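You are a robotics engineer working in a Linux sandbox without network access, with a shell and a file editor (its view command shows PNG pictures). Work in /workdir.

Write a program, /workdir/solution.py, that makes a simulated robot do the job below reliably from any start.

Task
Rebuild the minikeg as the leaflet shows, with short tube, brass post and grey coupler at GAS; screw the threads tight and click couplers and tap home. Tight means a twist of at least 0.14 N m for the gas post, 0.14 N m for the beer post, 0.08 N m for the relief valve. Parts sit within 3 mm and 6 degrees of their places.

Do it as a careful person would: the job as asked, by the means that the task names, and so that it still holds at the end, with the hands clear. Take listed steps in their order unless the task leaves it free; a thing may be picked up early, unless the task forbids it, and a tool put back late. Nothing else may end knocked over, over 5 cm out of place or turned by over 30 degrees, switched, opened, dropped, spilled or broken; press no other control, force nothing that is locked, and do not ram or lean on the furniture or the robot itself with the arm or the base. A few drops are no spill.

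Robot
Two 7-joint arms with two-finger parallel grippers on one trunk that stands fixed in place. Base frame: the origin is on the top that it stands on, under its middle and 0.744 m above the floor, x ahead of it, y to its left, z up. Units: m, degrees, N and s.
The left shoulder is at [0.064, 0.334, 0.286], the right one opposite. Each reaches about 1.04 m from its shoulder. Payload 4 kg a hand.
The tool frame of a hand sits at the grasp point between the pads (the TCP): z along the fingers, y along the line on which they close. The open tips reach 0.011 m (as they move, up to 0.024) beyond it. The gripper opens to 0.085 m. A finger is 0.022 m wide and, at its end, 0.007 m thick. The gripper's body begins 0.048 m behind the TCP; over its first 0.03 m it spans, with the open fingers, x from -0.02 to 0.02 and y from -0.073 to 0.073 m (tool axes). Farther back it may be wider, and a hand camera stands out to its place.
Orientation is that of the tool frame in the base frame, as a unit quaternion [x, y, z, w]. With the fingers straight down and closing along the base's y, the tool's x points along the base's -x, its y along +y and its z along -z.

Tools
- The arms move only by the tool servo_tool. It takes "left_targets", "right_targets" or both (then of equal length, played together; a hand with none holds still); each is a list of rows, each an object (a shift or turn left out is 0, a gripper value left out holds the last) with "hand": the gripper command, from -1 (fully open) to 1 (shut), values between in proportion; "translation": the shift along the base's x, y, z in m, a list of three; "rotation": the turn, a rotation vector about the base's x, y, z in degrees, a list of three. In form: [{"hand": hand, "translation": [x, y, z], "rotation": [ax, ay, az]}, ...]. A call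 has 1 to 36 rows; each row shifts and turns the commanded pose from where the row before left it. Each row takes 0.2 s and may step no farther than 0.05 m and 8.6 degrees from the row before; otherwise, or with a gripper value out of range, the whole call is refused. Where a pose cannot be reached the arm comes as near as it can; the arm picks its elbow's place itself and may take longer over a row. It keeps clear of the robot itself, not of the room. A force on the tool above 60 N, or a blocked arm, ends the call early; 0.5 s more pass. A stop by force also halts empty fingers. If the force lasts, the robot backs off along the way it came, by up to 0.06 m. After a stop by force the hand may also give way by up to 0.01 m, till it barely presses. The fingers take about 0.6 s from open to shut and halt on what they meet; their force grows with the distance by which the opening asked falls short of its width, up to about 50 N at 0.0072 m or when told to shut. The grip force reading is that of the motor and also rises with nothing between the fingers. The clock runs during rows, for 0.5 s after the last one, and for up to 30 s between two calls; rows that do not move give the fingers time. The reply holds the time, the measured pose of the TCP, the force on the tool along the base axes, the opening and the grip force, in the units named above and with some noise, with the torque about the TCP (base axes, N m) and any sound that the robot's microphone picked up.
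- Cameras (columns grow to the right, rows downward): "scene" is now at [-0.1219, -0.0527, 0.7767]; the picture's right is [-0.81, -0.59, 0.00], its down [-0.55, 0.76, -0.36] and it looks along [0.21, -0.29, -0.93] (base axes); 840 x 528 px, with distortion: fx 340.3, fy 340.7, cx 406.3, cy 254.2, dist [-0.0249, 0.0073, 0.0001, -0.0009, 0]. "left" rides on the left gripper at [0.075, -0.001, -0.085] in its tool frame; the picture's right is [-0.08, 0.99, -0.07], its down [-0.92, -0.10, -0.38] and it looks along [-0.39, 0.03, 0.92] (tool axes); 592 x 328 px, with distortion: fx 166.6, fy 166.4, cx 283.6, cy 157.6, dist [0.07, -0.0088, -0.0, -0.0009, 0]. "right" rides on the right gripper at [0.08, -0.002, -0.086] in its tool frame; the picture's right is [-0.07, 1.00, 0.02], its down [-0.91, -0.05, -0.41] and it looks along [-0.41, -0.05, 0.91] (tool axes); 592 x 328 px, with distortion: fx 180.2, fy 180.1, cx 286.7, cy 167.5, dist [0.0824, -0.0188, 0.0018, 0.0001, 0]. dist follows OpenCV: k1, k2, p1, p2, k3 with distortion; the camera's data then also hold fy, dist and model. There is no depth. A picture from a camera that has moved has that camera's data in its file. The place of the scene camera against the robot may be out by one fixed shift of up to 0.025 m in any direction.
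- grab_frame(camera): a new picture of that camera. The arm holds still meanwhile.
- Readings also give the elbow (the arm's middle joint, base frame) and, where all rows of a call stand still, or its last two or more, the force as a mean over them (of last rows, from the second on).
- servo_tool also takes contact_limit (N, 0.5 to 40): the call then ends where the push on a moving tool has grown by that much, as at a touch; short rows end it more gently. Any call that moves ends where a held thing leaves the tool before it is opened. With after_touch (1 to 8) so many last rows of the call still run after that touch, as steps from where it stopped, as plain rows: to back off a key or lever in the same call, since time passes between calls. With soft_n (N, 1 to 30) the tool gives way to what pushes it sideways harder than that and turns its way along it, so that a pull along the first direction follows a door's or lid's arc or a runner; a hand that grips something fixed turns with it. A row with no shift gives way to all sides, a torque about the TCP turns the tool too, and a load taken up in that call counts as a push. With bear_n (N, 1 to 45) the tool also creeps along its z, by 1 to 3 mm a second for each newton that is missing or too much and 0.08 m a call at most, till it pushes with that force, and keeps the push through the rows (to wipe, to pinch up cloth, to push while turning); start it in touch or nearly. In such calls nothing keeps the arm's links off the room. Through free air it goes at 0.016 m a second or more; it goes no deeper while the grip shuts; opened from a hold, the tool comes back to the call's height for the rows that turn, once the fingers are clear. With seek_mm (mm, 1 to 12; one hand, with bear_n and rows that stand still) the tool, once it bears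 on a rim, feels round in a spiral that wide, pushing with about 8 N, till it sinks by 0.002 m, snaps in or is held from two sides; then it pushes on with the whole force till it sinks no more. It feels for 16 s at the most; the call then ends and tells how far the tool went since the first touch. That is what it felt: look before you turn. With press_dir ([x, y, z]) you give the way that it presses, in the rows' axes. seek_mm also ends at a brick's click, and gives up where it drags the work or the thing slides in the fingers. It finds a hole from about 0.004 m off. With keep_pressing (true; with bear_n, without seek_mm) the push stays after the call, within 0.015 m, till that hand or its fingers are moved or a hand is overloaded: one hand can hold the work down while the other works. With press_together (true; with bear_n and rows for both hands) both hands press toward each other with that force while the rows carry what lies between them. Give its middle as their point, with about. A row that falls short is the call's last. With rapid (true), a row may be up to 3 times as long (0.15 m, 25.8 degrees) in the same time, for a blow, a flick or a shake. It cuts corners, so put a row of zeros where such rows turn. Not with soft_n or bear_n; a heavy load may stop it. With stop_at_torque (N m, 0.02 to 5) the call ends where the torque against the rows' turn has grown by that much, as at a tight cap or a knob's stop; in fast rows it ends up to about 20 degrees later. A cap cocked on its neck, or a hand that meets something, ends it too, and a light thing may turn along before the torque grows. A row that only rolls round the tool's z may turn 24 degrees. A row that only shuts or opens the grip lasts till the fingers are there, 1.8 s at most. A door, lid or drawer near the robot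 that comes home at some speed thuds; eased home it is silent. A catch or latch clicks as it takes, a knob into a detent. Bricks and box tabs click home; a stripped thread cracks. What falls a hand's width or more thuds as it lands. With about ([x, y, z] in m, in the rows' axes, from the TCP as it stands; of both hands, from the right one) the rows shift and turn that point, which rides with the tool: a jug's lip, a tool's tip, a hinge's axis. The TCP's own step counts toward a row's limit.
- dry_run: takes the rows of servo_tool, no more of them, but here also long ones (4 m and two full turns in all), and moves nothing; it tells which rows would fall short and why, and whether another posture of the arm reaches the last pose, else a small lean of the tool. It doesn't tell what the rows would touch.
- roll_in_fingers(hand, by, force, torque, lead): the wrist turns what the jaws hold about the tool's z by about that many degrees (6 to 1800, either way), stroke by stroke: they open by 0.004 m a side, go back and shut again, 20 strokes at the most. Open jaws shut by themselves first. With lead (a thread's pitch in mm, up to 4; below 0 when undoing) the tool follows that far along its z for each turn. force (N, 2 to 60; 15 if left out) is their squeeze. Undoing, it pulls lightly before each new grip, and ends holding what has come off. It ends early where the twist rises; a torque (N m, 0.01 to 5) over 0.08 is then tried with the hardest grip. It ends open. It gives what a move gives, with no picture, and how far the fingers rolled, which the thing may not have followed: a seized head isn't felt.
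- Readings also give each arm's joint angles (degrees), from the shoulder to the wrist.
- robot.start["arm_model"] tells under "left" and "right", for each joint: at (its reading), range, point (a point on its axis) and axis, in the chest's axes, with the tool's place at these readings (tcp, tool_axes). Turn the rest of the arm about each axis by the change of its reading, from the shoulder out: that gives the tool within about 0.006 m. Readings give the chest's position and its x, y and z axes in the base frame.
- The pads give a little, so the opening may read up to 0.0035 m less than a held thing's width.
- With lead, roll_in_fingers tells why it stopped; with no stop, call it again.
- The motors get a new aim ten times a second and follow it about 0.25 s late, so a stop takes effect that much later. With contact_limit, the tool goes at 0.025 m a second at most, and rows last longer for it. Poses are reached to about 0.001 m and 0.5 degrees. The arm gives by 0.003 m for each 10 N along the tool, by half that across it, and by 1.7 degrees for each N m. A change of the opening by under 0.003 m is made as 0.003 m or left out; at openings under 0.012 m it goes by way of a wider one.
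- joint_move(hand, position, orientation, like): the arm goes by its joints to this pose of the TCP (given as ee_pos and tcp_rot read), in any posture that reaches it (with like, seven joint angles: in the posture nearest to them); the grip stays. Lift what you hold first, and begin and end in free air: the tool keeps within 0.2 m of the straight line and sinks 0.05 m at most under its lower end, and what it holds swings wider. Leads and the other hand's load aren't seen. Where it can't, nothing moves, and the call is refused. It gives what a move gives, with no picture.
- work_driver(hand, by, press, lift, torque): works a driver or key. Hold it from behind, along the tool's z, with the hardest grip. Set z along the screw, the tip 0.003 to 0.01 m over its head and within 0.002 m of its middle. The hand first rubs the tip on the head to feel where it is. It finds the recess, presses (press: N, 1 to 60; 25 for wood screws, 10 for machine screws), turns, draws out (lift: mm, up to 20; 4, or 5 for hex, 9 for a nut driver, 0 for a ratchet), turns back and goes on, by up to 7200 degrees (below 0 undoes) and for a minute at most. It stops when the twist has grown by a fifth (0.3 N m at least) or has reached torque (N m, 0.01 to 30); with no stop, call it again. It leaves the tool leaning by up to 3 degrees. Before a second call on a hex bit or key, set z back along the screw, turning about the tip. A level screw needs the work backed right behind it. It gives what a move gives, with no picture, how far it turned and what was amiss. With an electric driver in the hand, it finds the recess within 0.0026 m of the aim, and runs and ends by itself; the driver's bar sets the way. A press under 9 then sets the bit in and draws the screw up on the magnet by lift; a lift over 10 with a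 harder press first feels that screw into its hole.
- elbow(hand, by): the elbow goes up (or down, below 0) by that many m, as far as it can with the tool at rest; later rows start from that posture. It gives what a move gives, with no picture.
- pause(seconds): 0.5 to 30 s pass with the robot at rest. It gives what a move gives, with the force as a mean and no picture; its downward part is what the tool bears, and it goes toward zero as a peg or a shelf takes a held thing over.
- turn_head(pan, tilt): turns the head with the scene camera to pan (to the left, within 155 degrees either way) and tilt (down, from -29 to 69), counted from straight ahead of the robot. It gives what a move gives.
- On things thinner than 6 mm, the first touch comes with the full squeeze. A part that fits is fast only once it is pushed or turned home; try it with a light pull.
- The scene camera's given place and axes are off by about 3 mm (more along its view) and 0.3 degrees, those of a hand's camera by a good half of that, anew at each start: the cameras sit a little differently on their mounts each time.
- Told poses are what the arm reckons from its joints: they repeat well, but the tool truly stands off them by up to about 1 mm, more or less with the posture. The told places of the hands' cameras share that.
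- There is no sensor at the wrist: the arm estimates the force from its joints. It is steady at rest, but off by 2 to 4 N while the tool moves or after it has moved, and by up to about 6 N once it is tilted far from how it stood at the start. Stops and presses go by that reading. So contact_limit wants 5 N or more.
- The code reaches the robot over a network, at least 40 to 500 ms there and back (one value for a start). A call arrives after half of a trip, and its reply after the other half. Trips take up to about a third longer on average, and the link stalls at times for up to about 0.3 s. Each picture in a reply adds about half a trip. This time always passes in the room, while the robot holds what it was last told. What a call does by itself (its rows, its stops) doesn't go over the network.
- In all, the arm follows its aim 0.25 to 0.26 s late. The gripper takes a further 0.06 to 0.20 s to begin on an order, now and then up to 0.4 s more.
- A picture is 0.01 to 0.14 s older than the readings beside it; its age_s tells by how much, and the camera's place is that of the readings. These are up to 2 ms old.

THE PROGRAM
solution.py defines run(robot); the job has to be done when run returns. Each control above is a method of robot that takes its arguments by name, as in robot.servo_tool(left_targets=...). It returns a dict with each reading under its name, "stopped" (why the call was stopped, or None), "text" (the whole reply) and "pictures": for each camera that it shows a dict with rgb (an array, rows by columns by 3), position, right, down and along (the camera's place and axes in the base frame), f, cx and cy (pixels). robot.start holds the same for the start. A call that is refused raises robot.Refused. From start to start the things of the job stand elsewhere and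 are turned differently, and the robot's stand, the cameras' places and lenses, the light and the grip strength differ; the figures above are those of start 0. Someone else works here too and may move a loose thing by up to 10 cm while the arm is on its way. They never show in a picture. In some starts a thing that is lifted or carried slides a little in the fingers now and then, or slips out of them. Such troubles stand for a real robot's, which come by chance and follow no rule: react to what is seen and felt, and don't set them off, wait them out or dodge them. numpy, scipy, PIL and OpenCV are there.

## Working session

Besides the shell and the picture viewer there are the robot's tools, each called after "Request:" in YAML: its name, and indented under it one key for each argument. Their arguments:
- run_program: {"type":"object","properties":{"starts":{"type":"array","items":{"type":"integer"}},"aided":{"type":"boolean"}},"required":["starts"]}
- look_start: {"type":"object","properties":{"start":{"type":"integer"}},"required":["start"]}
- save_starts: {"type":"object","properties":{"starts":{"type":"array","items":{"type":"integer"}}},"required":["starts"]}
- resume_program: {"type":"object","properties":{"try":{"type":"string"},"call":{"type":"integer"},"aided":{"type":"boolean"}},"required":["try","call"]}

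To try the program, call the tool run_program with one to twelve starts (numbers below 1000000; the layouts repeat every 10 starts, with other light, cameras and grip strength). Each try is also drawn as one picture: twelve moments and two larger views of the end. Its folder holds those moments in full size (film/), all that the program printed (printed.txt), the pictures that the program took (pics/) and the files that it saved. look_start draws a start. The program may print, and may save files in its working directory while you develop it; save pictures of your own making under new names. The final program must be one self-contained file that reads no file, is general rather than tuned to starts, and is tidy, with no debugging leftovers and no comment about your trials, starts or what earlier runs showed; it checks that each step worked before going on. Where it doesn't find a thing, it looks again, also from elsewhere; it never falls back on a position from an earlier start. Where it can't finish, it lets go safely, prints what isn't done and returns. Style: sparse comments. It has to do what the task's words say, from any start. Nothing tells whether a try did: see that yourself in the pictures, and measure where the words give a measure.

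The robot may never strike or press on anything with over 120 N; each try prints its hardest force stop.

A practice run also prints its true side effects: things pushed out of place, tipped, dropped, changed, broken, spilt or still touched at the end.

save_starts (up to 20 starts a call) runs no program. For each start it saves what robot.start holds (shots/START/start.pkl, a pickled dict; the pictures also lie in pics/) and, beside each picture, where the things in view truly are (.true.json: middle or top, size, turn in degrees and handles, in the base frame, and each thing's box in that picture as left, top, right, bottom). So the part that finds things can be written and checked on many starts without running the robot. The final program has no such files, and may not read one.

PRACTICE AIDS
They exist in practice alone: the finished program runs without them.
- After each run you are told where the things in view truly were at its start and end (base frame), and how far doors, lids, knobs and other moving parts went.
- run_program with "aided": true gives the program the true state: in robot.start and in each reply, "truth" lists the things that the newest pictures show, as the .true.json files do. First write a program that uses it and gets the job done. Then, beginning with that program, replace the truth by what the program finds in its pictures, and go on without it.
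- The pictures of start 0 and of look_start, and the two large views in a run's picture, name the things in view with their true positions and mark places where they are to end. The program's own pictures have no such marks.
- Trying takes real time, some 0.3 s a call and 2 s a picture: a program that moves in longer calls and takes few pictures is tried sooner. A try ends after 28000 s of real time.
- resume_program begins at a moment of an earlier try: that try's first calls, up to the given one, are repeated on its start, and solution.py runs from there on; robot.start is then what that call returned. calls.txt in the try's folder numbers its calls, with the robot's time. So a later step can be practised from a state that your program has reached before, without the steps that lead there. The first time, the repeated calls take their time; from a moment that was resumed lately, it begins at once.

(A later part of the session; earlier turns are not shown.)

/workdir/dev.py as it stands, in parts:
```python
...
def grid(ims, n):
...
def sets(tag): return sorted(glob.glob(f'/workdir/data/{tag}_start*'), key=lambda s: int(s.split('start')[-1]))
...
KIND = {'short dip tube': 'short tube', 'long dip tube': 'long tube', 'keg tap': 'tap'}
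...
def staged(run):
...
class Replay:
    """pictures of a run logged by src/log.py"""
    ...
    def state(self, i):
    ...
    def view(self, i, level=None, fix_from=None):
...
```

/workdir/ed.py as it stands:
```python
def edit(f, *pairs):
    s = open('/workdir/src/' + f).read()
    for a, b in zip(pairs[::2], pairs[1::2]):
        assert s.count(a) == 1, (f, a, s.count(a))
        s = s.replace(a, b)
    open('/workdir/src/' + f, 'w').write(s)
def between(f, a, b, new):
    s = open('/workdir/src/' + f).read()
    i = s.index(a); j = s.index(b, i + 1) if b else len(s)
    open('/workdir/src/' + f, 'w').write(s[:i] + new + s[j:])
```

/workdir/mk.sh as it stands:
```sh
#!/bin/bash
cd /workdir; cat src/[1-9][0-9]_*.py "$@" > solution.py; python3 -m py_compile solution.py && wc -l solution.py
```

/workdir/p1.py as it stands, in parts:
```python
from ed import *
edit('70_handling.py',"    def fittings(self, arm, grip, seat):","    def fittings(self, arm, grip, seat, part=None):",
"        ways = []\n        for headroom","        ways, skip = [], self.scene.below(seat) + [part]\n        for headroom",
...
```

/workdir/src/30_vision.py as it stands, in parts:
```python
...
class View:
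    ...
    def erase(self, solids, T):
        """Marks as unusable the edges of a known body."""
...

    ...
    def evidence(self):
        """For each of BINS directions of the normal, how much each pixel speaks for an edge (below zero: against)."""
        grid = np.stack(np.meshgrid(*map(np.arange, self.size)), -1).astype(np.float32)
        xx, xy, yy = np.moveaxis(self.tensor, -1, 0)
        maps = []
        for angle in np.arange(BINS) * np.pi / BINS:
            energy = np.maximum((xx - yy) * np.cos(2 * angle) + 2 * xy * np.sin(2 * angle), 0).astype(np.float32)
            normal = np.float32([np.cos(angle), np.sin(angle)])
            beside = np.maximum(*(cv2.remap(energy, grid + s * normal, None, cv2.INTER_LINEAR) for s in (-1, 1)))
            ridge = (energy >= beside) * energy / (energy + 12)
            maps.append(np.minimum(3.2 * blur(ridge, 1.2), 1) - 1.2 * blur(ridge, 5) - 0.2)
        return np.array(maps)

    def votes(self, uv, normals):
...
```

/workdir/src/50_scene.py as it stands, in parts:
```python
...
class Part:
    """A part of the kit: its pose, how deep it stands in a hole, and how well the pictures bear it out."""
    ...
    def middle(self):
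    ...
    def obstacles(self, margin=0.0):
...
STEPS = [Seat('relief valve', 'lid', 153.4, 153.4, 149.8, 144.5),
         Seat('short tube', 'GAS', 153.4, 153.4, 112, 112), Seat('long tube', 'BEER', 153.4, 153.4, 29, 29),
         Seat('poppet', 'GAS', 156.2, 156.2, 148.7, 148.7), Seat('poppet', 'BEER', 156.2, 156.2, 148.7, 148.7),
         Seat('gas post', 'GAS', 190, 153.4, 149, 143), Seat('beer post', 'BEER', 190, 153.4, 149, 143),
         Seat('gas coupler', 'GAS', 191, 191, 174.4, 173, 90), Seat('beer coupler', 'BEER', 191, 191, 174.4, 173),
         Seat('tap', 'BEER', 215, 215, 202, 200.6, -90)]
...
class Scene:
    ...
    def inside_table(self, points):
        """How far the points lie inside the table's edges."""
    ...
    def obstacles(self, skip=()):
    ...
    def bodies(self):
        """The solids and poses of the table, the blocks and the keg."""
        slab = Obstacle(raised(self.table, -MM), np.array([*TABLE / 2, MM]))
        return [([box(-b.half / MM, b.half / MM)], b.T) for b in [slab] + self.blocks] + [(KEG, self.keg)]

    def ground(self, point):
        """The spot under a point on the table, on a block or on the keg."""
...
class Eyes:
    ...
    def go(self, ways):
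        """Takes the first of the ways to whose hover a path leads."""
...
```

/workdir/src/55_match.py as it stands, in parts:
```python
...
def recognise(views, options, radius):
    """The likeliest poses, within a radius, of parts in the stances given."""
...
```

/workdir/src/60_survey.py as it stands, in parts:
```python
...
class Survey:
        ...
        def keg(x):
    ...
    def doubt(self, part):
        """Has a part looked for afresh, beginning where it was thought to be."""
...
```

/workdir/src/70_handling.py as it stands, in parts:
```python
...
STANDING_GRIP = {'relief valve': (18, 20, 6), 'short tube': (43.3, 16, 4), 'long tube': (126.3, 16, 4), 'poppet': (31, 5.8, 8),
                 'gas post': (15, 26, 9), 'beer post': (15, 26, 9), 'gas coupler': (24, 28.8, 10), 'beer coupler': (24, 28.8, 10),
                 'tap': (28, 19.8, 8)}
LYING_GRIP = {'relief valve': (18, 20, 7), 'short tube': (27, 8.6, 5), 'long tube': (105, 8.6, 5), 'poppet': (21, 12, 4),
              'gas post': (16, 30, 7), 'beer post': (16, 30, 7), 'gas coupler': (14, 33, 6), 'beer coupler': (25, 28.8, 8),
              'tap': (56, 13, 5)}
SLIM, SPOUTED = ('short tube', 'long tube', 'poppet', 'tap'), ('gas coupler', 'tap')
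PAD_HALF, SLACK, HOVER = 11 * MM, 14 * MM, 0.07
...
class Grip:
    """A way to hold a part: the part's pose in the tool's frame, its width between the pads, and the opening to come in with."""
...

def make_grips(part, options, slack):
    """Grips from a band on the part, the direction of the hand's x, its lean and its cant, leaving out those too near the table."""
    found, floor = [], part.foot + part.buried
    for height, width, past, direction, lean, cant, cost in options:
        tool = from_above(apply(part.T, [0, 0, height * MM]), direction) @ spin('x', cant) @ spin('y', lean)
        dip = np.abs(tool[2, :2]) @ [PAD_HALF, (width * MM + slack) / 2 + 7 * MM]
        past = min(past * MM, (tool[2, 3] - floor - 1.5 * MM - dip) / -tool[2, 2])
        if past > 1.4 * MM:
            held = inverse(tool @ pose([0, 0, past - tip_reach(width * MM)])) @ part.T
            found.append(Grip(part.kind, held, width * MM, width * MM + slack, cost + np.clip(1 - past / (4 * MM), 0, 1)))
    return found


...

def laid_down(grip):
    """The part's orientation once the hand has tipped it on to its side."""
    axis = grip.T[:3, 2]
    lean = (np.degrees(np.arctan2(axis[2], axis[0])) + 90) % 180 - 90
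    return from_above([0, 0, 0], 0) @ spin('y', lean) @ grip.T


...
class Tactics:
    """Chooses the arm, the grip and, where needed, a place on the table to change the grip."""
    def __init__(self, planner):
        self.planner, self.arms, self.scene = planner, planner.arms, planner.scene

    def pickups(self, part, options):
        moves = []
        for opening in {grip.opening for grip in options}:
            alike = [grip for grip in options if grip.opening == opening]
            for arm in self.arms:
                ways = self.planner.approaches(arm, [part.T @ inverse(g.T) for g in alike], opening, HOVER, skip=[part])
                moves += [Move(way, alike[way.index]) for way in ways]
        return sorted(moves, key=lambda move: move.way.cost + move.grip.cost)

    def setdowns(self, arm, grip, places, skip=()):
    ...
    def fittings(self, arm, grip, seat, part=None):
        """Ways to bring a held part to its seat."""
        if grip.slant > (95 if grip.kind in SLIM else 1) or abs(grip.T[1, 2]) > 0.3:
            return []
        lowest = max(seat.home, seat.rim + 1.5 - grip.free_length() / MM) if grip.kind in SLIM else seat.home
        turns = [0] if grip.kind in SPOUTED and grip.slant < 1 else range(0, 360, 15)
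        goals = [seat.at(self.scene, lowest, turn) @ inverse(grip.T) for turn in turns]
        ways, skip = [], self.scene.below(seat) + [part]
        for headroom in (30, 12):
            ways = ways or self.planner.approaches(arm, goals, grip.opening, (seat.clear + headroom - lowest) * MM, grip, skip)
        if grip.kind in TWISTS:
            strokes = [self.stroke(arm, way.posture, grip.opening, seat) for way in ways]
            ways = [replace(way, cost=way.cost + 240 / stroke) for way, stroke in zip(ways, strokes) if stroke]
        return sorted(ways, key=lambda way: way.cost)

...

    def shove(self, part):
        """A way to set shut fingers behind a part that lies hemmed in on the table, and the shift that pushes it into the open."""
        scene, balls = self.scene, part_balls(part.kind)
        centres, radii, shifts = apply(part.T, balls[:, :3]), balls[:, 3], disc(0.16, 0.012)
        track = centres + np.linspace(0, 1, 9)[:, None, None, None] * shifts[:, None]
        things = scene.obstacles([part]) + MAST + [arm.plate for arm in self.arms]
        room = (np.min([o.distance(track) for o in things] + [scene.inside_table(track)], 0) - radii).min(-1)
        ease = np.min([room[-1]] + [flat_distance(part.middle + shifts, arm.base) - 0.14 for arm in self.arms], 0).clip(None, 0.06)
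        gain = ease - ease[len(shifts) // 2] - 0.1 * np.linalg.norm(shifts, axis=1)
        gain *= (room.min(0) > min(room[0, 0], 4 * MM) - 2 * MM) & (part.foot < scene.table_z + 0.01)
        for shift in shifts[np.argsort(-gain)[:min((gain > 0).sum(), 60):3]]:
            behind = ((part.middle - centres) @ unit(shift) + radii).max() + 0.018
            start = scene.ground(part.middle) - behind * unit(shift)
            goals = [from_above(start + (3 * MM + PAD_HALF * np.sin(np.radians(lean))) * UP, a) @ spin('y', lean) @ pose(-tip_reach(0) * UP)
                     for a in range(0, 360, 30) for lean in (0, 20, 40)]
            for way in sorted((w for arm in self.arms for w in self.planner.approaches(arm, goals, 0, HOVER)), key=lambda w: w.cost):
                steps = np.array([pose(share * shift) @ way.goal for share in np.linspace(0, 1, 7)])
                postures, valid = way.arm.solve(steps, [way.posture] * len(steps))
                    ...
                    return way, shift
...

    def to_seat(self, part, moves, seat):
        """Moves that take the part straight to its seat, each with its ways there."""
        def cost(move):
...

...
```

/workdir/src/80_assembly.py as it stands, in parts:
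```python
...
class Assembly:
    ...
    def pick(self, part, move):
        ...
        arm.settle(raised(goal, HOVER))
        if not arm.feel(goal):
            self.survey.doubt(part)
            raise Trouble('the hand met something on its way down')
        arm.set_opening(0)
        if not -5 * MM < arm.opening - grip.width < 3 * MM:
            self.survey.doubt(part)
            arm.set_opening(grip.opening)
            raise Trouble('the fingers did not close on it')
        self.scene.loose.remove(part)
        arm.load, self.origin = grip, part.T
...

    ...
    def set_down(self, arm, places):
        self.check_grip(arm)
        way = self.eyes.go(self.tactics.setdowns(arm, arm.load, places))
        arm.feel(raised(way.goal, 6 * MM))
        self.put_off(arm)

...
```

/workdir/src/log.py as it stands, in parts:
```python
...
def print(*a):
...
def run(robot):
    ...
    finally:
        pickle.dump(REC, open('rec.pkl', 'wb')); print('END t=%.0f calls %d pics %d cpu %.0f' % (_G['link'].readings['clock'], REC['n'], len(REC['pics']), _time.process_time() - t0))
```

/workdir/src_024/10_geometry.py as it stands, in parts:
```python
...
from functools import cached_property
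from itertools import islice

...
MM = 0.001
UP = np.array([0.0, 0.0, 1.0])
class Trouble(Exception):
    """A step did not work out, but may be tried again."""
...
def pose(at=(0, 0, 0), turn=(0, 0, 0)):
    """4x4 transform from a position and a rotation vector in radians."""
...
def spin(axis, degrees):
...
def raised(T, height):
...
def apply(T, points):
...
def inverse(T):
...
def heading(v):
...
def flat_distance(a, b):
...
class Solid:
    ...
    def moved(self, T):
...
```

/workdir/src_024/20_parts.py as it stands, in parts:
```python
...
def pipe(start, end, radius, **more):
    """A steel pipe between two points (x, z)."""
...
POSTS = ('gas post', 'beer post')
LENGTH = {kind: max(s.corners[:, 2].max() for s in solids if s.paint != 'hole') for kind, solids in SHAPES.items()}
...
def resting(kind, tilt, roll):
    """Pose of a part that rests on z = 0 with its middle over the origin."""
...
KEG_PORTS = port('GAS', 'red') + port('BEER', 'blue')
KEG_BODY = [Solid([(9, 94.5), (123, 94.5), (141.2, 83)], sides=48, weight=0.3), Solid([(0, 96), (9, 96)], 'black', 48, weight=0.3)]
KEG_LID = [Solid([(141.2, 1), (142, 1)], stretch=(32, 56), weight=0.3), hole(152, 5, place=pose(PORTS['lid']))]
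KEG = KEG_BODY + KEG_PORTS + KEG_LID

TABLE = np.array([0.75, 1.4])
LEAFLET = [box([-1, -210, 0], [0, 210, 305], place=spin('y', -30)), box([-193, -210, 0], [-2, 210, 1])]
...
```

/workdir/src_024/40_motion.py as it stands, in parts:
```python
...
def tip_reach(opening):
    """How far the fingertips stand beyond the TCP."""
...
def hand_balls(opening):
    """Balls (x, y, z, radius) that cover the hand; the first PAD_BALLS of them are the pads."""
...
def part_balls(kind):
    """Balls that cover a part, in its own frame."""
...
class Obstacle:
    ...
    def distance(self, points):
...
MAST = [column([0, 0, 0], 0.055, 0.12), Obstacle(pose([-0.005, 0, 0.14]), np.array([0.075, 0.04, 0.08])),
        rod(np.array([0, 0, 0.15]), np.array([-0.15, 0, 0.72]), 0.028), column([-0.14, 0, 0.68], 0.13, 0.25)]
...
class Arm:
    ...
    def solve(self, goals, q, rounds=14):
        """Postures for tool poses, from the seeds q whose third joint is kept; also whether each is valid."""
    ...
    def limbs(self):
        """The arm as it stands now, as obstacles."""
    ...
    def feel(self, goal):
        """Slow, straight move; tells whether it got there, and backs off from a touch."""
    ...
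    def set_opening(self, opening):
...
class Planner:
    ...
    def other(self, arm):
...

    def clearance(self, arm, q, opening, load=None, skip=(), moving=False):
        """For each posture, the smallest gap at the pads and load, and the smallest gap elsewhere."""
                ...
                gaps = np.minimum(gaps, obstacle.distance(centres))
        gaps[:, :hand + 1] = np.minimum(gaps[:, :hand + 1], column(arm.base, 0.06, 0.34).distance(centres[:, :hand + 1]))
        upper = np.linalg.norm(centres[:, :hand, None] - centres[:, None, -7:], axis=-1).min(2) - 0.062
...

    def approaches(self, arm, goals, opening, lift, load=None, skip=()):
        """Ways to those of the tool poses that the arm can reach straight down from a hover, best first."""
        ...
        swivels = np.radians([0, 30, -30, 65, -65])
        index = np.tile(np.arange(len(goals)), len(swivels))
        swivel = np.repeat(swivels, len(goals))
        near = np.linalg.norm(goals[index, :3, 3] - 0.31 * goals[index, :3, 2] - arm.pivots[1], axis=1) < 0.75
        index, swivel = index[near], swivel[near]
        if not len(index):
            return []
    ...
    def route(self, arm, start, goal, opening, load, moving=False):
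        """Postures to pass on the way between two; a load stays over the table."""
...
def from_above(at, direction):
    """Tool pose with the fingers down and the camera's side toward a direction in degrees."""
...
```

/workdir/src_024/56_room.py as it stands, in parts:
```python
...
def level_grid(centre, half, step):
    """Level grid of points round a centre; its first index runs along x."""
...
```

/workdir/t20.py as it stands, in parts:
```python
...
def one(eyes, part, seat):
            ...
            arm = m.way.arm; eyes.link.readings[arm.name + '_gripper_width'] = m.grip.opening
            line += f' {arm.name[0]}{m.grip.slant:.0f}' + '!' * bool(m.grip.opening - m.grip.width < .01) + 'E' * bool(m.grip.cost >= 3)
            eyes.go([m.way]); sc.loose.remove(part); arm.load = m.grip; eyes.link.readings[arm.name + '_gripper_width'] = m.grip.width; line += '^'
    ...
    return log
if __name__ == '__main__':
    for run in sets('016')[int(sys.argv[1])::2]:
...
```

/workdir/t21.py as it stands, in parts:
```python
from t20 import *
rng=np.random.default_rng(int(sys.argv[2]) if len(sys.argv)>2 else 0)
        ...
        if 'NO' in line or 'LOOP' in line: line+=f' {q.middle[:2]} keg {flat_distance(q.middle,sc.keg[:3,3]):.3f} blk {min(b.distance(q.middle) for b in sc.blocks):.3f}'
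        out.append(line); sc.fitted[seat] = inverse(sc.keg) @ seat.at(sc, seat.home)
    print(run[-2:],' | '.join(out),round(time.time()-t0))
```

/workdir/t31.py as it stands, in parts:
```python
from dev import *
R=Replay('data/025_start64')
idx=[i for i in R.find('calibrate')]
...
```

```bash
cd /workdir && cp -r src src_025 && python - <<'E'
from ed import *
edit('20_parts.py', "KEG = KEG_BODY + KEG_PORTS + KEG_LID\n", """KEG = KEG_BODY + KEG_PORTS + KEG_LID
BAIL = [pipe(a, b, 2.3).moved(pose(0.15 * UP) @ spin('x', -90)) for a, b in pairwise([(-20, 3), (-15.5, 46), (15.5, 46), (20, 3)])]
""")
edit('10_geometry.py', "from itertools import islice", "from itertools import islice, pairwise")
edit('50_scene.py', "+ [(KEG, self.keg)]", "+ [(KEG + BAIL, self.keg)]")
edit('30_vision.py', "        return np.array(maps)\n", "        return np.array(maps, np.float16)\n")
between('40_motion.py', "    def clearance(self", "        gaps[:, :hand + 1] =", '''    def gaps(self, points, skip, more=()):
        """Distance from each point to the table or the nearest thing on it."""
        gaps = points[..., 2] - self.scene.table_z
        low, high = points.reshape(-1, 3).min(0, initial=9), points.reshape(-1, 3).max(0, initial=-9)
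        for obstacle in [*self.scene.obstacles(skip), *MAST, *more]:
            if obstacle.distance((low + high) / 2) < np.linalg.norm(high - low) / 2 + 0.1:
                gaps = np.minimum(gaps, obstacle.distance(points))
        return gaps

    def hand_fits(self, goals, opening, skip=()):
        """Whether there is room for the hand alone at each tool pose."""
        balls = hand_balls(opening)
        centres = balls[:, :3] @ goals[..., :3, :3].swapaxes(-1, -2) + goals[..., None, :3, 3]
        return (self.gaps(centres, skip) > balls[:, 3]).all(-1)

    def clearance(self, arm, q, opening, load=None, skip=(), moving=False):
        """For each posture, the smallest gap at the pads and load, and the smallest gap elsewhere."""
        centres, radii = arm.balls(q, opening, load)
        hand = len(radii) - 13
        gaps = self.gaps(centres, skip, self.other(arm).limbs()[:None if moving else 1])
''')
edit('40_motion.py', '''        index = np.tile(np.arange(len(goals)), len(swivels))
        swivel = np.repeat(swivels, len(goals))
        near = np.linalg.norm(goals[index, :3, 3] - 0.31 * goals[index, :3, 2] - arm.pivots[1], axis=1) < 0.75
        index, swivel = index[near], swivel[near]
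''', '''        near = np.flatnonzero(np.linalg.norm(goals[:, :3, 3] - 0.31 * goals[:, :3, 2] - arm.pivots[1], axis=1) < 0.75)
        near = near[self.hand_fits(goals[near], opening, skip)]
        index, swivel = np.tile(near, len(swivels)), np.repeat(swivels, len(near))
''')
edit('70_handling.py', "'poppet': (21, 12, 4),", "'poppet': (19, 12, 6),",
"SLIM, SPOUTED =", """SPARE_GRIPS = {'short tube': [(8, 8.6, 5)], 'long tube': [(height, 8.6, 5) for height in (12, 40, 64, 85)], 'poppet': [(32, 5.8, 4)],
               'gas post': [(41, 15.2, 7)], 'beer post': [(41, 15.2, 7)], 'tap': [(4, 10, 5)]}
SLIM, SPOUTED =""")
between('70_handling.py', "def make_grips", "def laid_down", '''def make_grips(part, options, slack, aside=0.0):
    """Grips from a band on the part, the direction of the hand's x, its lean and its cant, leaving out those too near the table.
    The band lies that far aside, toward the pads' lower corners."""
    found, floor = [], part.foot + part.buried
    for height, width, wanted, direction, lean, cant, cost in options:
        tool = from_above(apply(part.T, [0, 0, height * MM]), direction) @ spin('x', cant) @ spin('y', lean)
        tool = tool @ pose([aside * np.sign(lean), 0, 0])
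        dip = np.abs(tool[2, :2]) @ [PAD_HALF, (width * MM + slack) / 2 + 7 * MM] + 1.5 * MM * (width > 15)
        past = min(wanted * MM, (tool[2, 3] - floor - dip) / -tool[2, 2])
        if past > 1.4 * MM:
            held = inverse(tool @ pose([0, 0, past - tip_reach(width * MM)])) @ part.T
            found.append(Grip(part.kind, held, width * MM, width * MM + slack, cost + 2 * (1 - past / (wanted * MM))))
    return found


def grips(part, slack):
    """The ways to grip a resting part across its axis."""
    kind, axis = part.kind, part.T[:3, 2]
    if abs(axis[2]) < 0.7:
        return make_grips(part, [(*LYING_GRIP[kind], heading(axis) + turn, lean, 0, 0) for turn in (0, 180) for lean in range(-40, 41, 10)], slack)
    (height, width, past), leans = STANDING_GRIP[kind], (0, 15, -15, 30, -30, 45, 60)
    if axis[2] < 0:
        height, width, past, leans = min(height, LENGTH[kind] / MM - 15), 8.6 if 'tube' in kind else width, 2, (60, 70)
    turns = (0, 180) if kind in SPOUTED else range(30, 390, 60 if kind in POSTS else 30)
    return make_grips(part, [(height, width, past + 5 * ('tube' in kind and not lean), heading(part.T[:3, 0]) + turn, lean, 0, abs(lean) / 40)
                             for turn in turns for lean in leans], slack)


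def awkward_grips(part):
    """Grips for a part that lies hemmed in: anywhere along it, with the hand canted or leaning far."""
    bands = [LYING_GRIP[part.kind], *SPARE_GRIPS.get(part.kind, [])] if abs(part.T[2, 2]) < 0.7 else []
    options = [(*band, heading(part.T[:3, 2]) + turn, lean, cant, (band != bands[0]) + abs(cant) / 20 + abs(lean) / 60)
               for band in bands for turn in (0, 180) for lean in range(-60, 61, 15) for cant in range(-30, 31, 10)]
    return make_grips(part, options, SLACK / 2, 6 * MM)


def pokes():
    """Tool poses, upright or leaning, with the shut fingertips just over the origin."""
    turns = [spin('z', side) @ spin('y', lean) @ from_above(0, roll)
             for lean in (0, 20, 40, 60) for side in range(0, 360, 30 if lean else 360) for roll in range(0, 360, 45)]
    return np.array([raised(T @ pose(-tip_reach(0) * UP), 2 * MM + np.abs(T[2, :2]) @ [PAD_HALF, 7 * MM]) for T in turns])


''')
between('70_handling.py', "    def shove(self", "    def to_seat", '''    def relief(self, part, shifts):
        """How much more room a part would have after each step of a push."""
        scene, balls = self.scene, part_balls(part.kind)
        track = apply(part.T, balls[:, :3]) + shifts[:, None]
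        things = scene.obstacles([part]) + MAST + [arm.plate for arm in self.arms]
        room = np.min([o.distance(track) for o in things] + [scene.inside_table(track) - 0.03], 0) - balls[:, 3]
        passable = np.cumprod(room.min(1) > min(room[0].min(), 4 * MM) - 2 * MM - 0.12 * np.linalg.norm(shifts, axis=1))
        ease = room.clip(None, 0.05).mean(1) + 0.5 * min_distance(track.mean(1), [scene.keg[:3, 3]] + [arm.base for arm in self.arms]).clip(None, 0.2)
        return (ease - ease[0] - 0.1 * np.linalg.norm(shifts, axis=1)) * passable

    def pushes(self, part):
        """Tool poses behind a part on the table, each with its worth and the shift that pushes the part into the open."""
        balls, stances, found = part_balls(part.kind), pokes(), []
        for angle in np.arange(0, 360, 15) + self.planner.random.uniform(0, 15):
            frame = pose(self.scene.ground(part.middle)) @ spin('z', angle)
            shifts = np.outer(np.arange(0, 0.17, 0.015), frame[:3, 0])
            gain = np.r_[0, self.relief(part, shifts[:-1])]
            along, across, _ = apply(inverse(frame) @ part.T, balls[:, :3]).T
            for offset in [0, -5 * MM, 5 * MM, 0.85 * across.min(), 0.85 * across.max()] * int(gain.max() > 5 * MM):
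                behind = (along - balls[:, 3])[np.abs(across - offset) < balls[:, 3] + 0.013].min() - 0.017
                starts = pose(apply(frame, [behind, offset, 0])) @ stances
                starts = starts[self.planner.hand_fits(starts, 0)]
                fits = self.planner.hand_fits(np.array([pose(shift) @ starts for shift in shifts]), 0, [part])
                for start, gains in zip(starts, gain * np.cumprod(fits, 0).T):
                    if gains.max() > 5 * MM:
                        found.append((gains.max() * (0.5 - start[2, 2]) / (abs(offset) + 0.03), start, shifts[gains.argmax()]))
        return sorted(found, key=lambda push: -push[0])

    def shove(self, part):
        """A way to set shut fingers behind a part that lies hemmed in, and their shift from there."""
        pushes = self.pushes(part) if part.foot < self.scene.table_z + 0.01 and not part.buried else []
        for first in range(0, len(pushes), 150):
            _, starts, shifts = zip(*pushes[first:first + 150])
            for way in sorted((w for arm in self.arms for w in self.planner.approaches(arm, starts, 0, HOVER)), key=lambda w: w.cost + w.index / 50):
                arm, shift = way.arm, shifts[way.index]
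                steps = [pose(share * shift) @ way.goal for share in np.linspace(0, 1, 7)]
                postures, valid = arm.solve(np.array(steps + [raised(steps[-1], HOVER)]), [way.posture] * 7 + [way.hover])
                if valid.all() and np.min(self.planner.clearance(arm, postures, 0, None, [part])) > 0:
                    if len(self.planner.route(arm, arm.joints, way.hover, 0, None)):
                        return way, shift
        raise Trouble('no way to pick it up')

''')
edit('70_handling.py', "0.5 * min_distance(track.mean(1), [scene.keg[:3, 3]] + [arm.base for arm in self.arms]).clip(None, 0.2)",
 "0.5 * sum(flat_distance(track.mean(1), spot).clip(None, 0.2) for spot in tall)",
 "        ease = room.clip", "        tall = [scene.keg[:3, 3]] + [arm.base for arm in self.arms]\n        ease = room.clip",
 """        self.planner, self.arms, self.scene = planner, planner.arms, planner.scene

    def pickups(self, part, options):
        moves = []
""", """        self.planner, self.arms, self.scene = planner, planner.arms, planner.scene
        self.misses = []

    def times_missed(self, goal):
        return sum(np.linalg.norm((goal - T)[:3, 3]) + 0.05 * np.linalg.norm((goal - T)[:3, :3]) < 0.012 for T in self.misses)

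    def pickups(self, part, options):
        \"\"\"Moves for the grips within reach, best first; a grip that has failed twice is left out.\"\"\"
        tried = [(grip, self.times_missed(part.T @ inverse(grip.T))) for grip in options]
        moves, options = [], [replace(grip, cost=grip.cost + 3 * times) for grip, times in tried if times < 2]
""",
 """        turns = [0] if grip.kind in SPOUTED""", """        if lowest > min(seat.rests + 35, seat.rim - 4):
            return []
        turns = [0] if grip.kind in SPOUTED""")
edit('80_assembly.py', """        if not arm.feel(goal):
            self.survey.doubt(part)
            raise Trouble('the hand met something on its way down')
        arm.set_opening(0)
        if not -5 * MM < arm.opening - grip.width < 3 * MM:
            self.survey.doubt(part)
            arm.set_opening(grip.opening)
            raise Trouble('the fingers did not close on it')
""", """        if arrived := arm.feel(goal):
            arm.set_opening(0)
        if not arrived or not -5 * MM < arm.opening - grip.width < 3 * MM:
            self.tactics.misses.append(goal)
            self.survey.doubt(part)
            arm.set_opening(grip.opening)
            raise Trouble('the fingers did not close on it' if arrived else 'the hand met something on its way down')
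""", """        way = self.eyes.go(self.tactics.setdowns(arm, arm.load, places))
""", """        ways = self.tactics.setdowns(arm, arm.load, places)
        way = self.eyes.go(sorted(ways, key=lambda w: w.cost + 2 * flat_distance(w.goal[:3, 3], arm.tool[:3, 3])))
""")
E
sed -i "s/'E' \* bool(m.grip.cost >= 3)/''/" t20.py
(python t21.py 0 > o0.txt 2>&1 & python t21.py 1 > o1.txt 2>&1; wait); cat o0.txt o1.txt
```

```text
30 relief: Sr15 r60 r0/120 | shortt: r75 | longtu: Sl4 l88! l68 | poppet: r75! r70 | poppet: NO WAY TO PICK IT UP [ 0.18 -0.09] keg 0.213 blk 0.009 | gaspos: r60! r0/120 | beerpo: r100 r60 r0/120 | gascou: r114 r64 r0 | beerco: r74 r64 r0 | tap: r75! l0 23
32 relief: l45! r0/120 | shortt: r55! | longtu: r88! r68 | poppet: r100 r70 | poppet: r110! r90 | gaspos: r60 r0/120 | beerpo: r120 r60 r0/120 | gascou: r124 r63 r0 | beerco: r64 r0 | tap: r120 l90 l0 24
34 relief: Sr8 r60 r0/120 | shortt: r105 r65 | longtu: r88! r68 | poppet: r70 | poppet: Sr10 r70 | gaspos: r130 r60 r0/120 | beerpo: r110 r60 r0/120 | gascou: r124 r64 r0 | beerco: Sr10 r134 NO CLEAR PATH [-0.11  0.07] keg 0.522 blk 0.285 | tap: r80! r0 29
36 relief: Sr16 r60 r0/120 | shortt: r75 | longtu: r68 | poppet: r30! | poppet: r90! | gaspos: r30! r0/120 | beerpo: r60! r0/120 | gascou: r64 l0 | beerco: r64 r0 | tap: l60 r0 14
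38 relief: Sr8 r60 r0/120 | shortt: r85! | longtu: l88 | poppet: r105! r90 | poppet: r110 r90 | gaspos: r60 r0/120 | beerpo: l90! r60 r0/120 | gascou: r64 r0 | beerco: r64 r0 | tap: l90 r0 18
31 relief: Sr10 r60 r0/120 | shortt: Sr9 r85 | longtu: l58 | poppet: r75! r70 | poppet: r60! | gaspos: r60 r0/120 | beerpo: r90! r60 r0/120 | gascou: r33! r0 | beerco: r64 r0 | tap: r120 l70 r0 21
33 relief: Sr8 r60! r0/120 | shortt: r100! l75 | longtu: r68 | poppet: r110 l80 | poppet: l100! l70 | gaspos: l90 r60 r0/120 | beerpo: l120 r60 r0/120 | gascou: r134 r64 r0 | beerco: Sl8 Sl3 NO WAY TO PICK IT UP [ 0.06 -0.06] keg 0.158 blk 0.209 | tap: r120! r60 r0 33
35 relief: r60 r0/120 | shortt: r85! r75 | longtu: l28! | poppet: r110 r80 | poppet: l90! | gaspos: l110 r60 l0/120 | beerpo: l30! l0/120 | gascou: r33! r0 | beerco: NO WAY TO PICK IT UP [ 0.13 -0.33] keg 0.149 blk 0.076 | tap: r60 r0 22
37 relief: Sr14 r60 r0/120 | shortt: r55! | longtu: r88! r68 | poppet: Sr8 r80 | poppet: Sr15 r70 | gaspos: l120 l60 r0/120 | beerpo: r60 r0/120 | gascou: r134! l63 r0 | beerco: r64 r0 | tap: r60 r0 24
39 relief: Sr5 Sr8 NO WAY TO PICK IT UP [ 0.29 -0.49] keg 0.206 blk 0.015 | shortt: r70! | longtu: l88 | poppet: NO WAY TO PICK IT UP [ 0.12 -0.73] keg 0.485 blk 0.198 | poppet: l80 | gaspos: r60 r0/120 | beerpo: l120 l60 l0/120 | gascou: r114 r64 r0 | beerco: Sr15 r124 r64 r0 | tap: r60 r0 16
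```

```bash
cd /workdir && sed -i "s/'poppet': \[(32, 5.8, 4)\]/'poppet': [(35, 5.8, 4)]/" src/70_handling.py && cat > t32.py <<'E'
from t20 import *
def topmap(sc, eyes, part, label=''):
    g=level_grid([*part.middle[:2],sc.table_z+0.008],(0.2,0.2),0.00125); im=np.full(g.shape,230,np.uint8)
    im[sc.inside_table(g)<0]=120
    for o in sc.obstacles([part])+MAST+[a.plate for a in eyes.arms]:
        im[o.distance(g+0.1*UP)<0]=(200,170,170)
    for o in sc.obstacles([part])+MAST+[a.plate for a in eyes.arms]: im[o.distance(g)<0]=(60,90,140)
    for o in part.obstacles(): im[o.distance(g)<0.001]=(0,0,255)
    im=im[::-1,::-1].copy(); cv2.putText(im,label,(3,14),0,0.45,(0,0,0),1); return im
if __name__=='__main__':
  for run,i,k in (('64',90,2),('64',279,9),('68',355,7)):
    R=Replay('data/025_start'+run)
    while not [p for p in R.pics[i]['loose'] if p[0]==STEPS[k].kind]: i+=1
    R.state(i); part=[p for p in R.scene.loose if p.kind==STEPS[k].kind][0]; t0=time.time(); print(part.middle, one(R.eyes,part,STEPS[k]), round(time.time()-t0))
E
python - <<'E'
s=open('/workdir/t21.py').read()
s=s.replace("from t20 import *","from t32 import *\nims=[]").replace("        out.append(line)","        if 'NO' in line or 'LOOP' in line: ims.append(topmap(sc,eyes,q,run[-2:]+line[:28])); cv2.imwrite(f'v/m{sys.argv[1]}.png',grid(ims,4))\n        out.append(line)")
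open('/workdir/t21.py','w').write(s)
E
cat > t33.py <<'E'
from t32 import *
import re
for run,i,k in (('64',89,2),('64',277,9),('68',353,7)):
    R=Replay('data/025_start'+run); V=[R.view(j) for j in (i-1,i)]; sc=R.scene; kind=STEPS[k].kind
    t=[t for t in R.pics[i]['truth'] if KIND.get(t['name'],t['name'])==kind][0]
    for v in V:
        for b in sc.bodies(): v.erase(*b)
    part=recognise(V,stances([kind],np.array([*t['centre'][:2],sc.table_z])),0.028)[0]; sc.loose.append(part)
    t0=time.time(); print(part.middle, part.share, one(R.eyes,part,STEPS[k]), round(time.time()-t0))
E
python t33.py; (python t21.py 0 > o0.txt 2>&1 & python t21.py 1 > o1.txt 2>&1; wait); python -c "
import cv2,numpy as np
cv2.imwrite('v/a.png',np.vstack([cv2.imread(f'v/m{i}.png') for i in (0,1)]))"
```

```text
[ 0.19 -0.12  0.  ] 0.5637994160225441 longtu: r73!^ r68^ 3
[ 0.24 -0.15  0.01] 0.5593181519177124 tap: Sr9 l60^ r0^ 2
[ 0.17 -0.27  0.01] 0.5868416173193524 gascou: Sl4 NO WAY TO PICK IT UP 6
```

View /workdir/v/a.png

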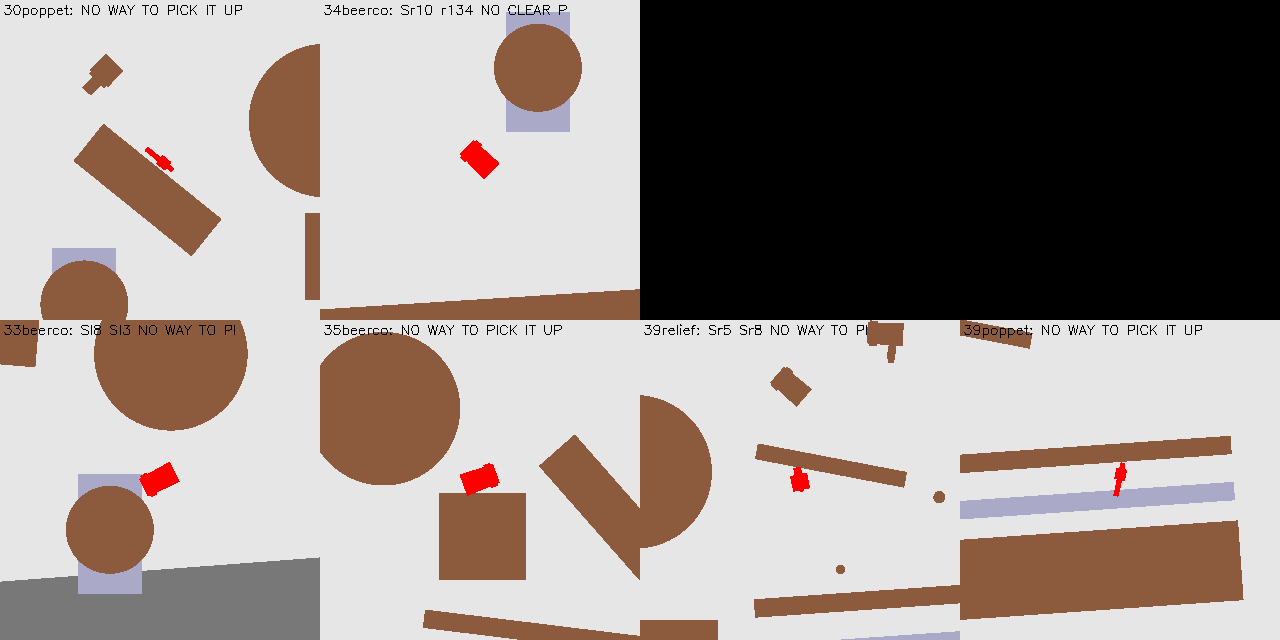

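```bash
cd /workdir && python - <<'E'
from ed import *
edit('70_handling.py', "np.arange(0, 360, 15) + self.planner.random.uniform(0, 15)", "np.arange(0, 360, 8) + self.planner.random.uniform(0, 8)",
"[0, -5 * MM, 5 * MM, 0.85", "[0, -7 * MM, 7 * MM, 0.85", "for lean in (0, 20, 40, 60) for side", "for lean in (0, 15, 30, 50, 65) for side")
E
python t33.py; (python t21.py 0 1 > o0.txt 2>&1 & python t21.py 1 1 > o1.txt 2>&1; wait); cat o0.txt o1.txt | tr '|' '\n' | grep -E "NO|LOOP|Err|tap" | cut -c1-90;  python -c "
import cv2,numpy as np
cv2.imwrite('v/a.png',np.vstack([cv2.imread(f'v/m{i}.png') for i in (0,1)]))"
```

```text
[ 0.19 -0.12  0.  ] 0.5637994160225441 longtu: r73!^ r68^ 3
[ 0.24 -0.15  0.01] 0.5593181519177124 tap: Sr15 l60^ r0^ 3
[ 0.17 -0.27  0.01] 0.5868416173193524 gascou: Sl8 NO WAY TO PICK IT UP 7
 longtu: NO WAY TO PICK IT UP [ 0.16 -0.17] keg 0.152 blk 0.036 
 tap: r120 r60 r0 24
32 relief: NO WAY TO PICK IT UP [-0.01 -0.55] keg 0.394 blk 0.170 
 beerco: Sl3 NO WAY TO PICK IT UP [ 0.09 -0.04] keg 0.328 blk 0.025 
 tap: l70 r0 18
 tap: l100 l60 r0 38
 tap: r90! r0 30
 tap: l90 r0 17
 tap: r70 r0 41
 poppet: NO WAY TO PICK IT UP [0.03 0.06] keg 0.234 blk 0.178 
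 tap: l110 r60 r0 32
 tap: r60 r0 28
 beerco: NO WAY TO PICK IT UP [ 0.17 -0.37] keg 0.121 blk 0.108 
 tap: r60 r0 27
 tap: l120! r60 r0 21
```

View /workdir/v/a.png

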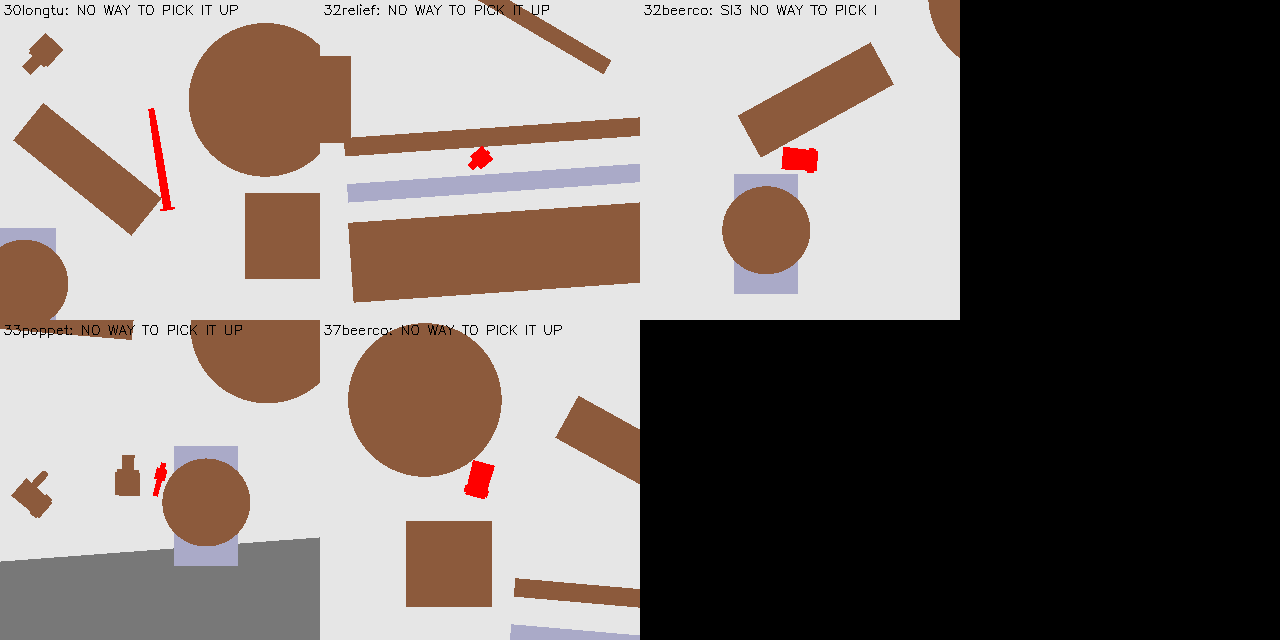

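```bash
cd /workdir && cat > t34.py <<'E'
from t32 import *
def why(eyes,q,seat):
    T=Tactics(eyes.planner)
    for opts in (grips(q,SLACK),grips(q,SLACK/2),awkward_grips(q)):
        G=np.array([q.T@inverse(g.T) for g in opts]); mv=T.pickups(q,opts)
        print(len(opts),'fit',sum(T.planner.hand_fits(G[i:i+1],g.opening,[q])[0] for i,g in enumerate(opts)),'moves',[(m.way.arm.name[0],round(m.grip.slant)) for m in mv][:12],[len(list(s(q,mv,seat))) for s in (T.to_seat,T.to_stand,T.to_lie)] if mv else '')
    P=T.pushes(q); print('pushes',len(P),Counter(int(heading(p[2])//30*30) for p in P))
    if P: print([len(T.planner.approaches(a,[p[1] for p in P],0,HOVER)) for a in eyes.arms])
r,eyes=staged(sets('016')[0]); sc=eyes.scene; sc.loose=[p for p in sc.loose if p.kind!='long tube']
q=Part('long tube',pose([0.16,-0.17,sc.table_z])@spin('z',189)@resting('long tube',88.2,0)); sc.loose.append(q); why(eyes,q,STEPS[2])
R=Replay('data/025_start68'); i=353; V=[R.view(j) for j in (i-1,i)]; sc=R.scene
q=recognise(V,stances(['gas coupler'],np.array([0.179,-0.279,sc.table_z])),0.028)[0]; sc.loose.append(q); why(R.eyes,q,STEPS[7]); print(one(R.eyes,q,STEPS[7]),q.middle); sc.loose.append(q); why(R.eyes,q,STEPS[7])
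E
python t34.py
```

```text
14 fit 0 moves [] 
14 fit 0 moves [] 
194 fit 3 moves [] 
pushes 28 Counter({0: 28})
[10, 0]
18 fit 0 moves [] 
18 fit 0 moves [] 
94 fit 0 moves [] 
pushes 900 Counter({-120: 480, 90: 145, -150: 138, 60: 137})
[304, 55]
gascou: Sl8 NO WAY TO PICK IT UP [ 0.15 -0.34  0.01]
18 fit 0 moves [] 
18 fit 0 moves [] 
94 fit 4 moves [] 
pushes 2334 Counter({-30: 869, -60: 759, -90: 497, 0: 193, 90: 8, 60: 8})
[1, 0]
```

```bash
cd /workdir && python - <<'E'
from ed import *
between('70_handling.py', "    def relief(self", "    def to_seat", '''    def relief(self, things, centres, radii, shifts):
        """How much more room some balls would have among the things after each step of a push."""
        scene, track, lengths = self.scene, centres + shifts[:, None], np.linalg.norm(shifts, axis=1)
        room = np.min([o.distance(track) for o in things] + [scene.inside_table(track) - 0.03], 0) - radii
        passable = np.cumprod(room.min(1) > min(room[0].min(), 4 * MM) - 2 * MM - 0.12 * lengths)
        tall = [scene.keg[:3, 3]] + [arm.base for arm in self.arms]
        ease = room.clip(None, 0.05).mean(1) + 0.5 * sum(flat_distance(track.mean(1), spot).clip(None, 0.2) for spot in tall)
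        return (ease - ease[0] - 0.1 * lengths) * passable

    def pushes(self, part):
        """Tool poses behind a part on the table, each with its worth and the shift that pushes the part into the open."""
        balls, poses, found = part_balls(part.kind), pokes(), []
        centres, radii = apply(part.T, balls[:, :3]), balls[:, 3]
        things = self.scene.obstacles([part]) + MAST + [arm.plate for arm in self.arms]
        for angle in np.arange(0, 360, 8) + self.planner.random.uniform(0, 8):
            frame = pose(self.scene.ground(part.middle)) @ spin('z', angle)
            shifts = np.outer(np.arange(0, 0.17, 0.015), frame[:3, 0])
            along, across, _ = apply(inverse(frame), centres).T
            for offset in (0, -7 * MM, 7 * MM, 0.85 * across.min(), 0.85 * across.max()):
                met = np.abs(across - offset) < radii + 0.013
                gain = np.r_[0, self.relief(things, centres[met], radii[met], shifts[:-1])]
                if gain.max() < 5 * MM:
                    continue
                starts = pose(apply(frame, [(along - radii)[met].min() - 0.017, offset, 0])) @ poses
                starts = starts[self.planner.hand_fits(starts, 0)]
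                fits = self.planner.hand_fits(np.array([pose(shift) @ starts for shift in shifts]), 0, [part])
                found += [(gains.max() * (0.5 - start[2, 2]) / (abs(offset) + 0.03), start, shifts[gains.argmax()])
                          for start, gains in zip(starts, gain * np.cumprod(fits, 0).T) if gains.max() > 5 * MM]
        return sorted(found, key=lambda push: -push[0])

    def shoves(self, part):
        """Ways to set shut fingers behind a part, each with a different shift from there."""
        pushes, taken = self.pushes(part) if part.foot < self.scene.table_z + 0.01 and not part.buried else [], []
        for first in range(0, len(pushes), 150):
            _, starts, shifts = zip(*pushes[first:first + 150])
            ways = [way for arm in self.arms for way in self.planner.approaches(arm, starts, 0, HOVER)]
            for way in sorted(ways, key=lambda w: w.cost + w.index / 50):
                arm, shift = way.arm, shifts[way.index]
                if any(flat_distance(shift, other) < 0.025 for other in taken):
                    continue
                steps = [pose(share * shift) @ way.goal for share in np.linspace(0, 1, 7)]
                postures, valid = arm.solve(np.array(steps + [raised(steps[-1], HOVER)]), [way.posture] * 7 + [way.hover])
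                clear = valid.all() and np.min(self.planner.clearance(arm, postures, 0, None, [part])) > 0
                if clear and len(self.planner.route(arm, arm.joints, way.hover, 0, None)):
                    taken.append(shift)
                    yield way, shift

    def shove(self, part):
        """A push for a part that lies hemmed in; if possible one after which it can be gripped."""
        others = []
        for way, shift in islice(self.shoves(part), 15):
            pushed = replace(part, T=pose(shift) @ part.T)
            if self.pickups(pushed, grips(pushed, SLACK), part):
                return way, shift
            others.append((way, shift))
        if not others:
            raise Trouble('no way to pick it up')
        return others[0]

''')
edit('70_handling.py', "def pickups(self, part, options):", "def pickups(self, part, options, *skip):", "opening, HOVER, skip=[part])", "opening, HOVER, skip=[part, *skip])")
E
python t33.py; (python t21.py 0 1 > o0.txt 2>&1 & python t21.py 1 0 > o1.txt 2>&1; wait); cat o0.txt o1.txt | tr '|' '\n' | grep -E "NO|LOOP|Err|S[lr]" | cut -c1-70 | tr '\n' '|'; (python t20.py 0 > o0.txt 2>&1 & python t20.py 1 > o1.txt 2>&1; wait); echo; cat o0.txt o1.txt | sed 's/ P[lr0-9,]*//g; s/[a-z]*: //g'
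```

```text
[ 0.19 -0.12  0.  ] 0.5637994160225441 longtu: r73!^ r68^ 3
[ 0.24 -0.15  0.01] 0.5593181519177124 tap: Sr16 l60^ r0^ 3
[ 0.17 -0.27  0.01] 0.5868416173193524 gascou: Sl8 NO WAY TO PICK IT UP 10
30 relief: Sr16 r120 r60 r0/120 | shortt: Sr9 r75 | longtu: Sl12 l78 |32 relief: NO WAY TO PICK IT UP [-0.01 -0.55] keg 0.394 blk 0.170 | poppet: Sr15 l70 | beerco: Sl3 NO WAY TO PICK IT UP [ 0.09 -0.04] keg 0.328 blk 0.025 |34 relief: Sr8 r60 r0/120 | poppet: Sr14 r70 |36 relief: Sr15 r100 r60 r0/120 | longtu: Sl6 l78 | poppet: Sr9 r80 | poppet: Sl16 l90 | poppet: Sr16 r80 |31 relief: Sr10 r60 r0/120 | shortt: Sr10 r75 |33 relief: Sl8 l60 r60 r0/120 | beerco: Sl13 l84 r64 r0 | poppet: Sr6 l80 | beerco: NO WAY TO PICK IT UP [ 0.13 -0.33] keg 0.149 blk 0.076 |37 relief: Sr15 r60 r0/120 | poppet: Sr8 r80 | poppet: Sr15 r70 |39 relief: Sr3 Sr3 r90! r60 r0/120 | poppet: NO WAY TO PICK IT UP [ 0.12 -0.73] keg 0.485 blk 0.198 | beerco: Sr12 r104 r64 r0 |
30 r110 r60 r0/120 | r0 | l0 | r0 | l0 | r60 r0/120 | r120 r60 r0/120 | r63 r0 | r114 r64 r0 | l0 309 15
32 r70 r60 r0/120 | r0 | r0 | r0 | r0 | r110 r60 r0/120 | l60 l0/120 | r64 r0 | l64 r0 | r0 307 14
34 r60 r0/120 | r45 | r0 | r0 | r0 | r60 r0/120 | r60 r0/120 | r64 r0 | r74 r64 r0 | r0 258 13
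36 r90 r60 r0/120 | r0 | r0 | r0 | r0 | r60 r0/120 | l60 l0/120 | r114 r63 l0 | r64 r0 | r0 290 15
38 r60 r0/120 | r0 | r0 | r0 | r0 | r60 r0/120 | r60 r0/120 | r63 r0 | l64 r0 | r0 274 14
31 r50 r0/120 | r0 | r0 | r0 | r0 | r110 l60 l0/120 | r100 r60 r0/120 | r64 r0 | r64 r0 | r0 271 14
33 r135! r60 r0/120 | r15 | l0 | r80 | l15 | l30! r0/120 | l70 r60 r0/120 | r104 r63 r0 | l64 l0 | r0 405 16
35 l90 l60 l0/120 | r0 | r0 | r0 | r0 | l60 l0/120 | r60 l0/120 | r64 l0 | r64 l0 | r0 355 14
37 r90! r60 r0/120 | r0 | r0 | r0 | r0 | l60 r0/120 | r100 r60 r0/120 | r63 r0 | r64 r0 | r0 261 15
39 r60 r0/120 | r0 | r0 | r0 | r0 | r60 r0/120 | r60 l0/120 | r64 r0 | r124 r54 r0 | r0 263 14
```

```bash
cd /workdir && python - <<'E'
from ed import *
edit('log.py', "print('END t=%.0f calls %d pics %d cpu %.0f' % (", "import resource; print('END t=%.0f calls %d pics %d cpu %.0f rss %.0f' % (", "_time.process_time() - t0))", "_time.process_time() - t0, resource.getrusage(0).ru_maxrss / 1024))")
E
./mk.sh src/log.py src/drop.py && python -c "import solution"
```

```text
2450 solution.py
```

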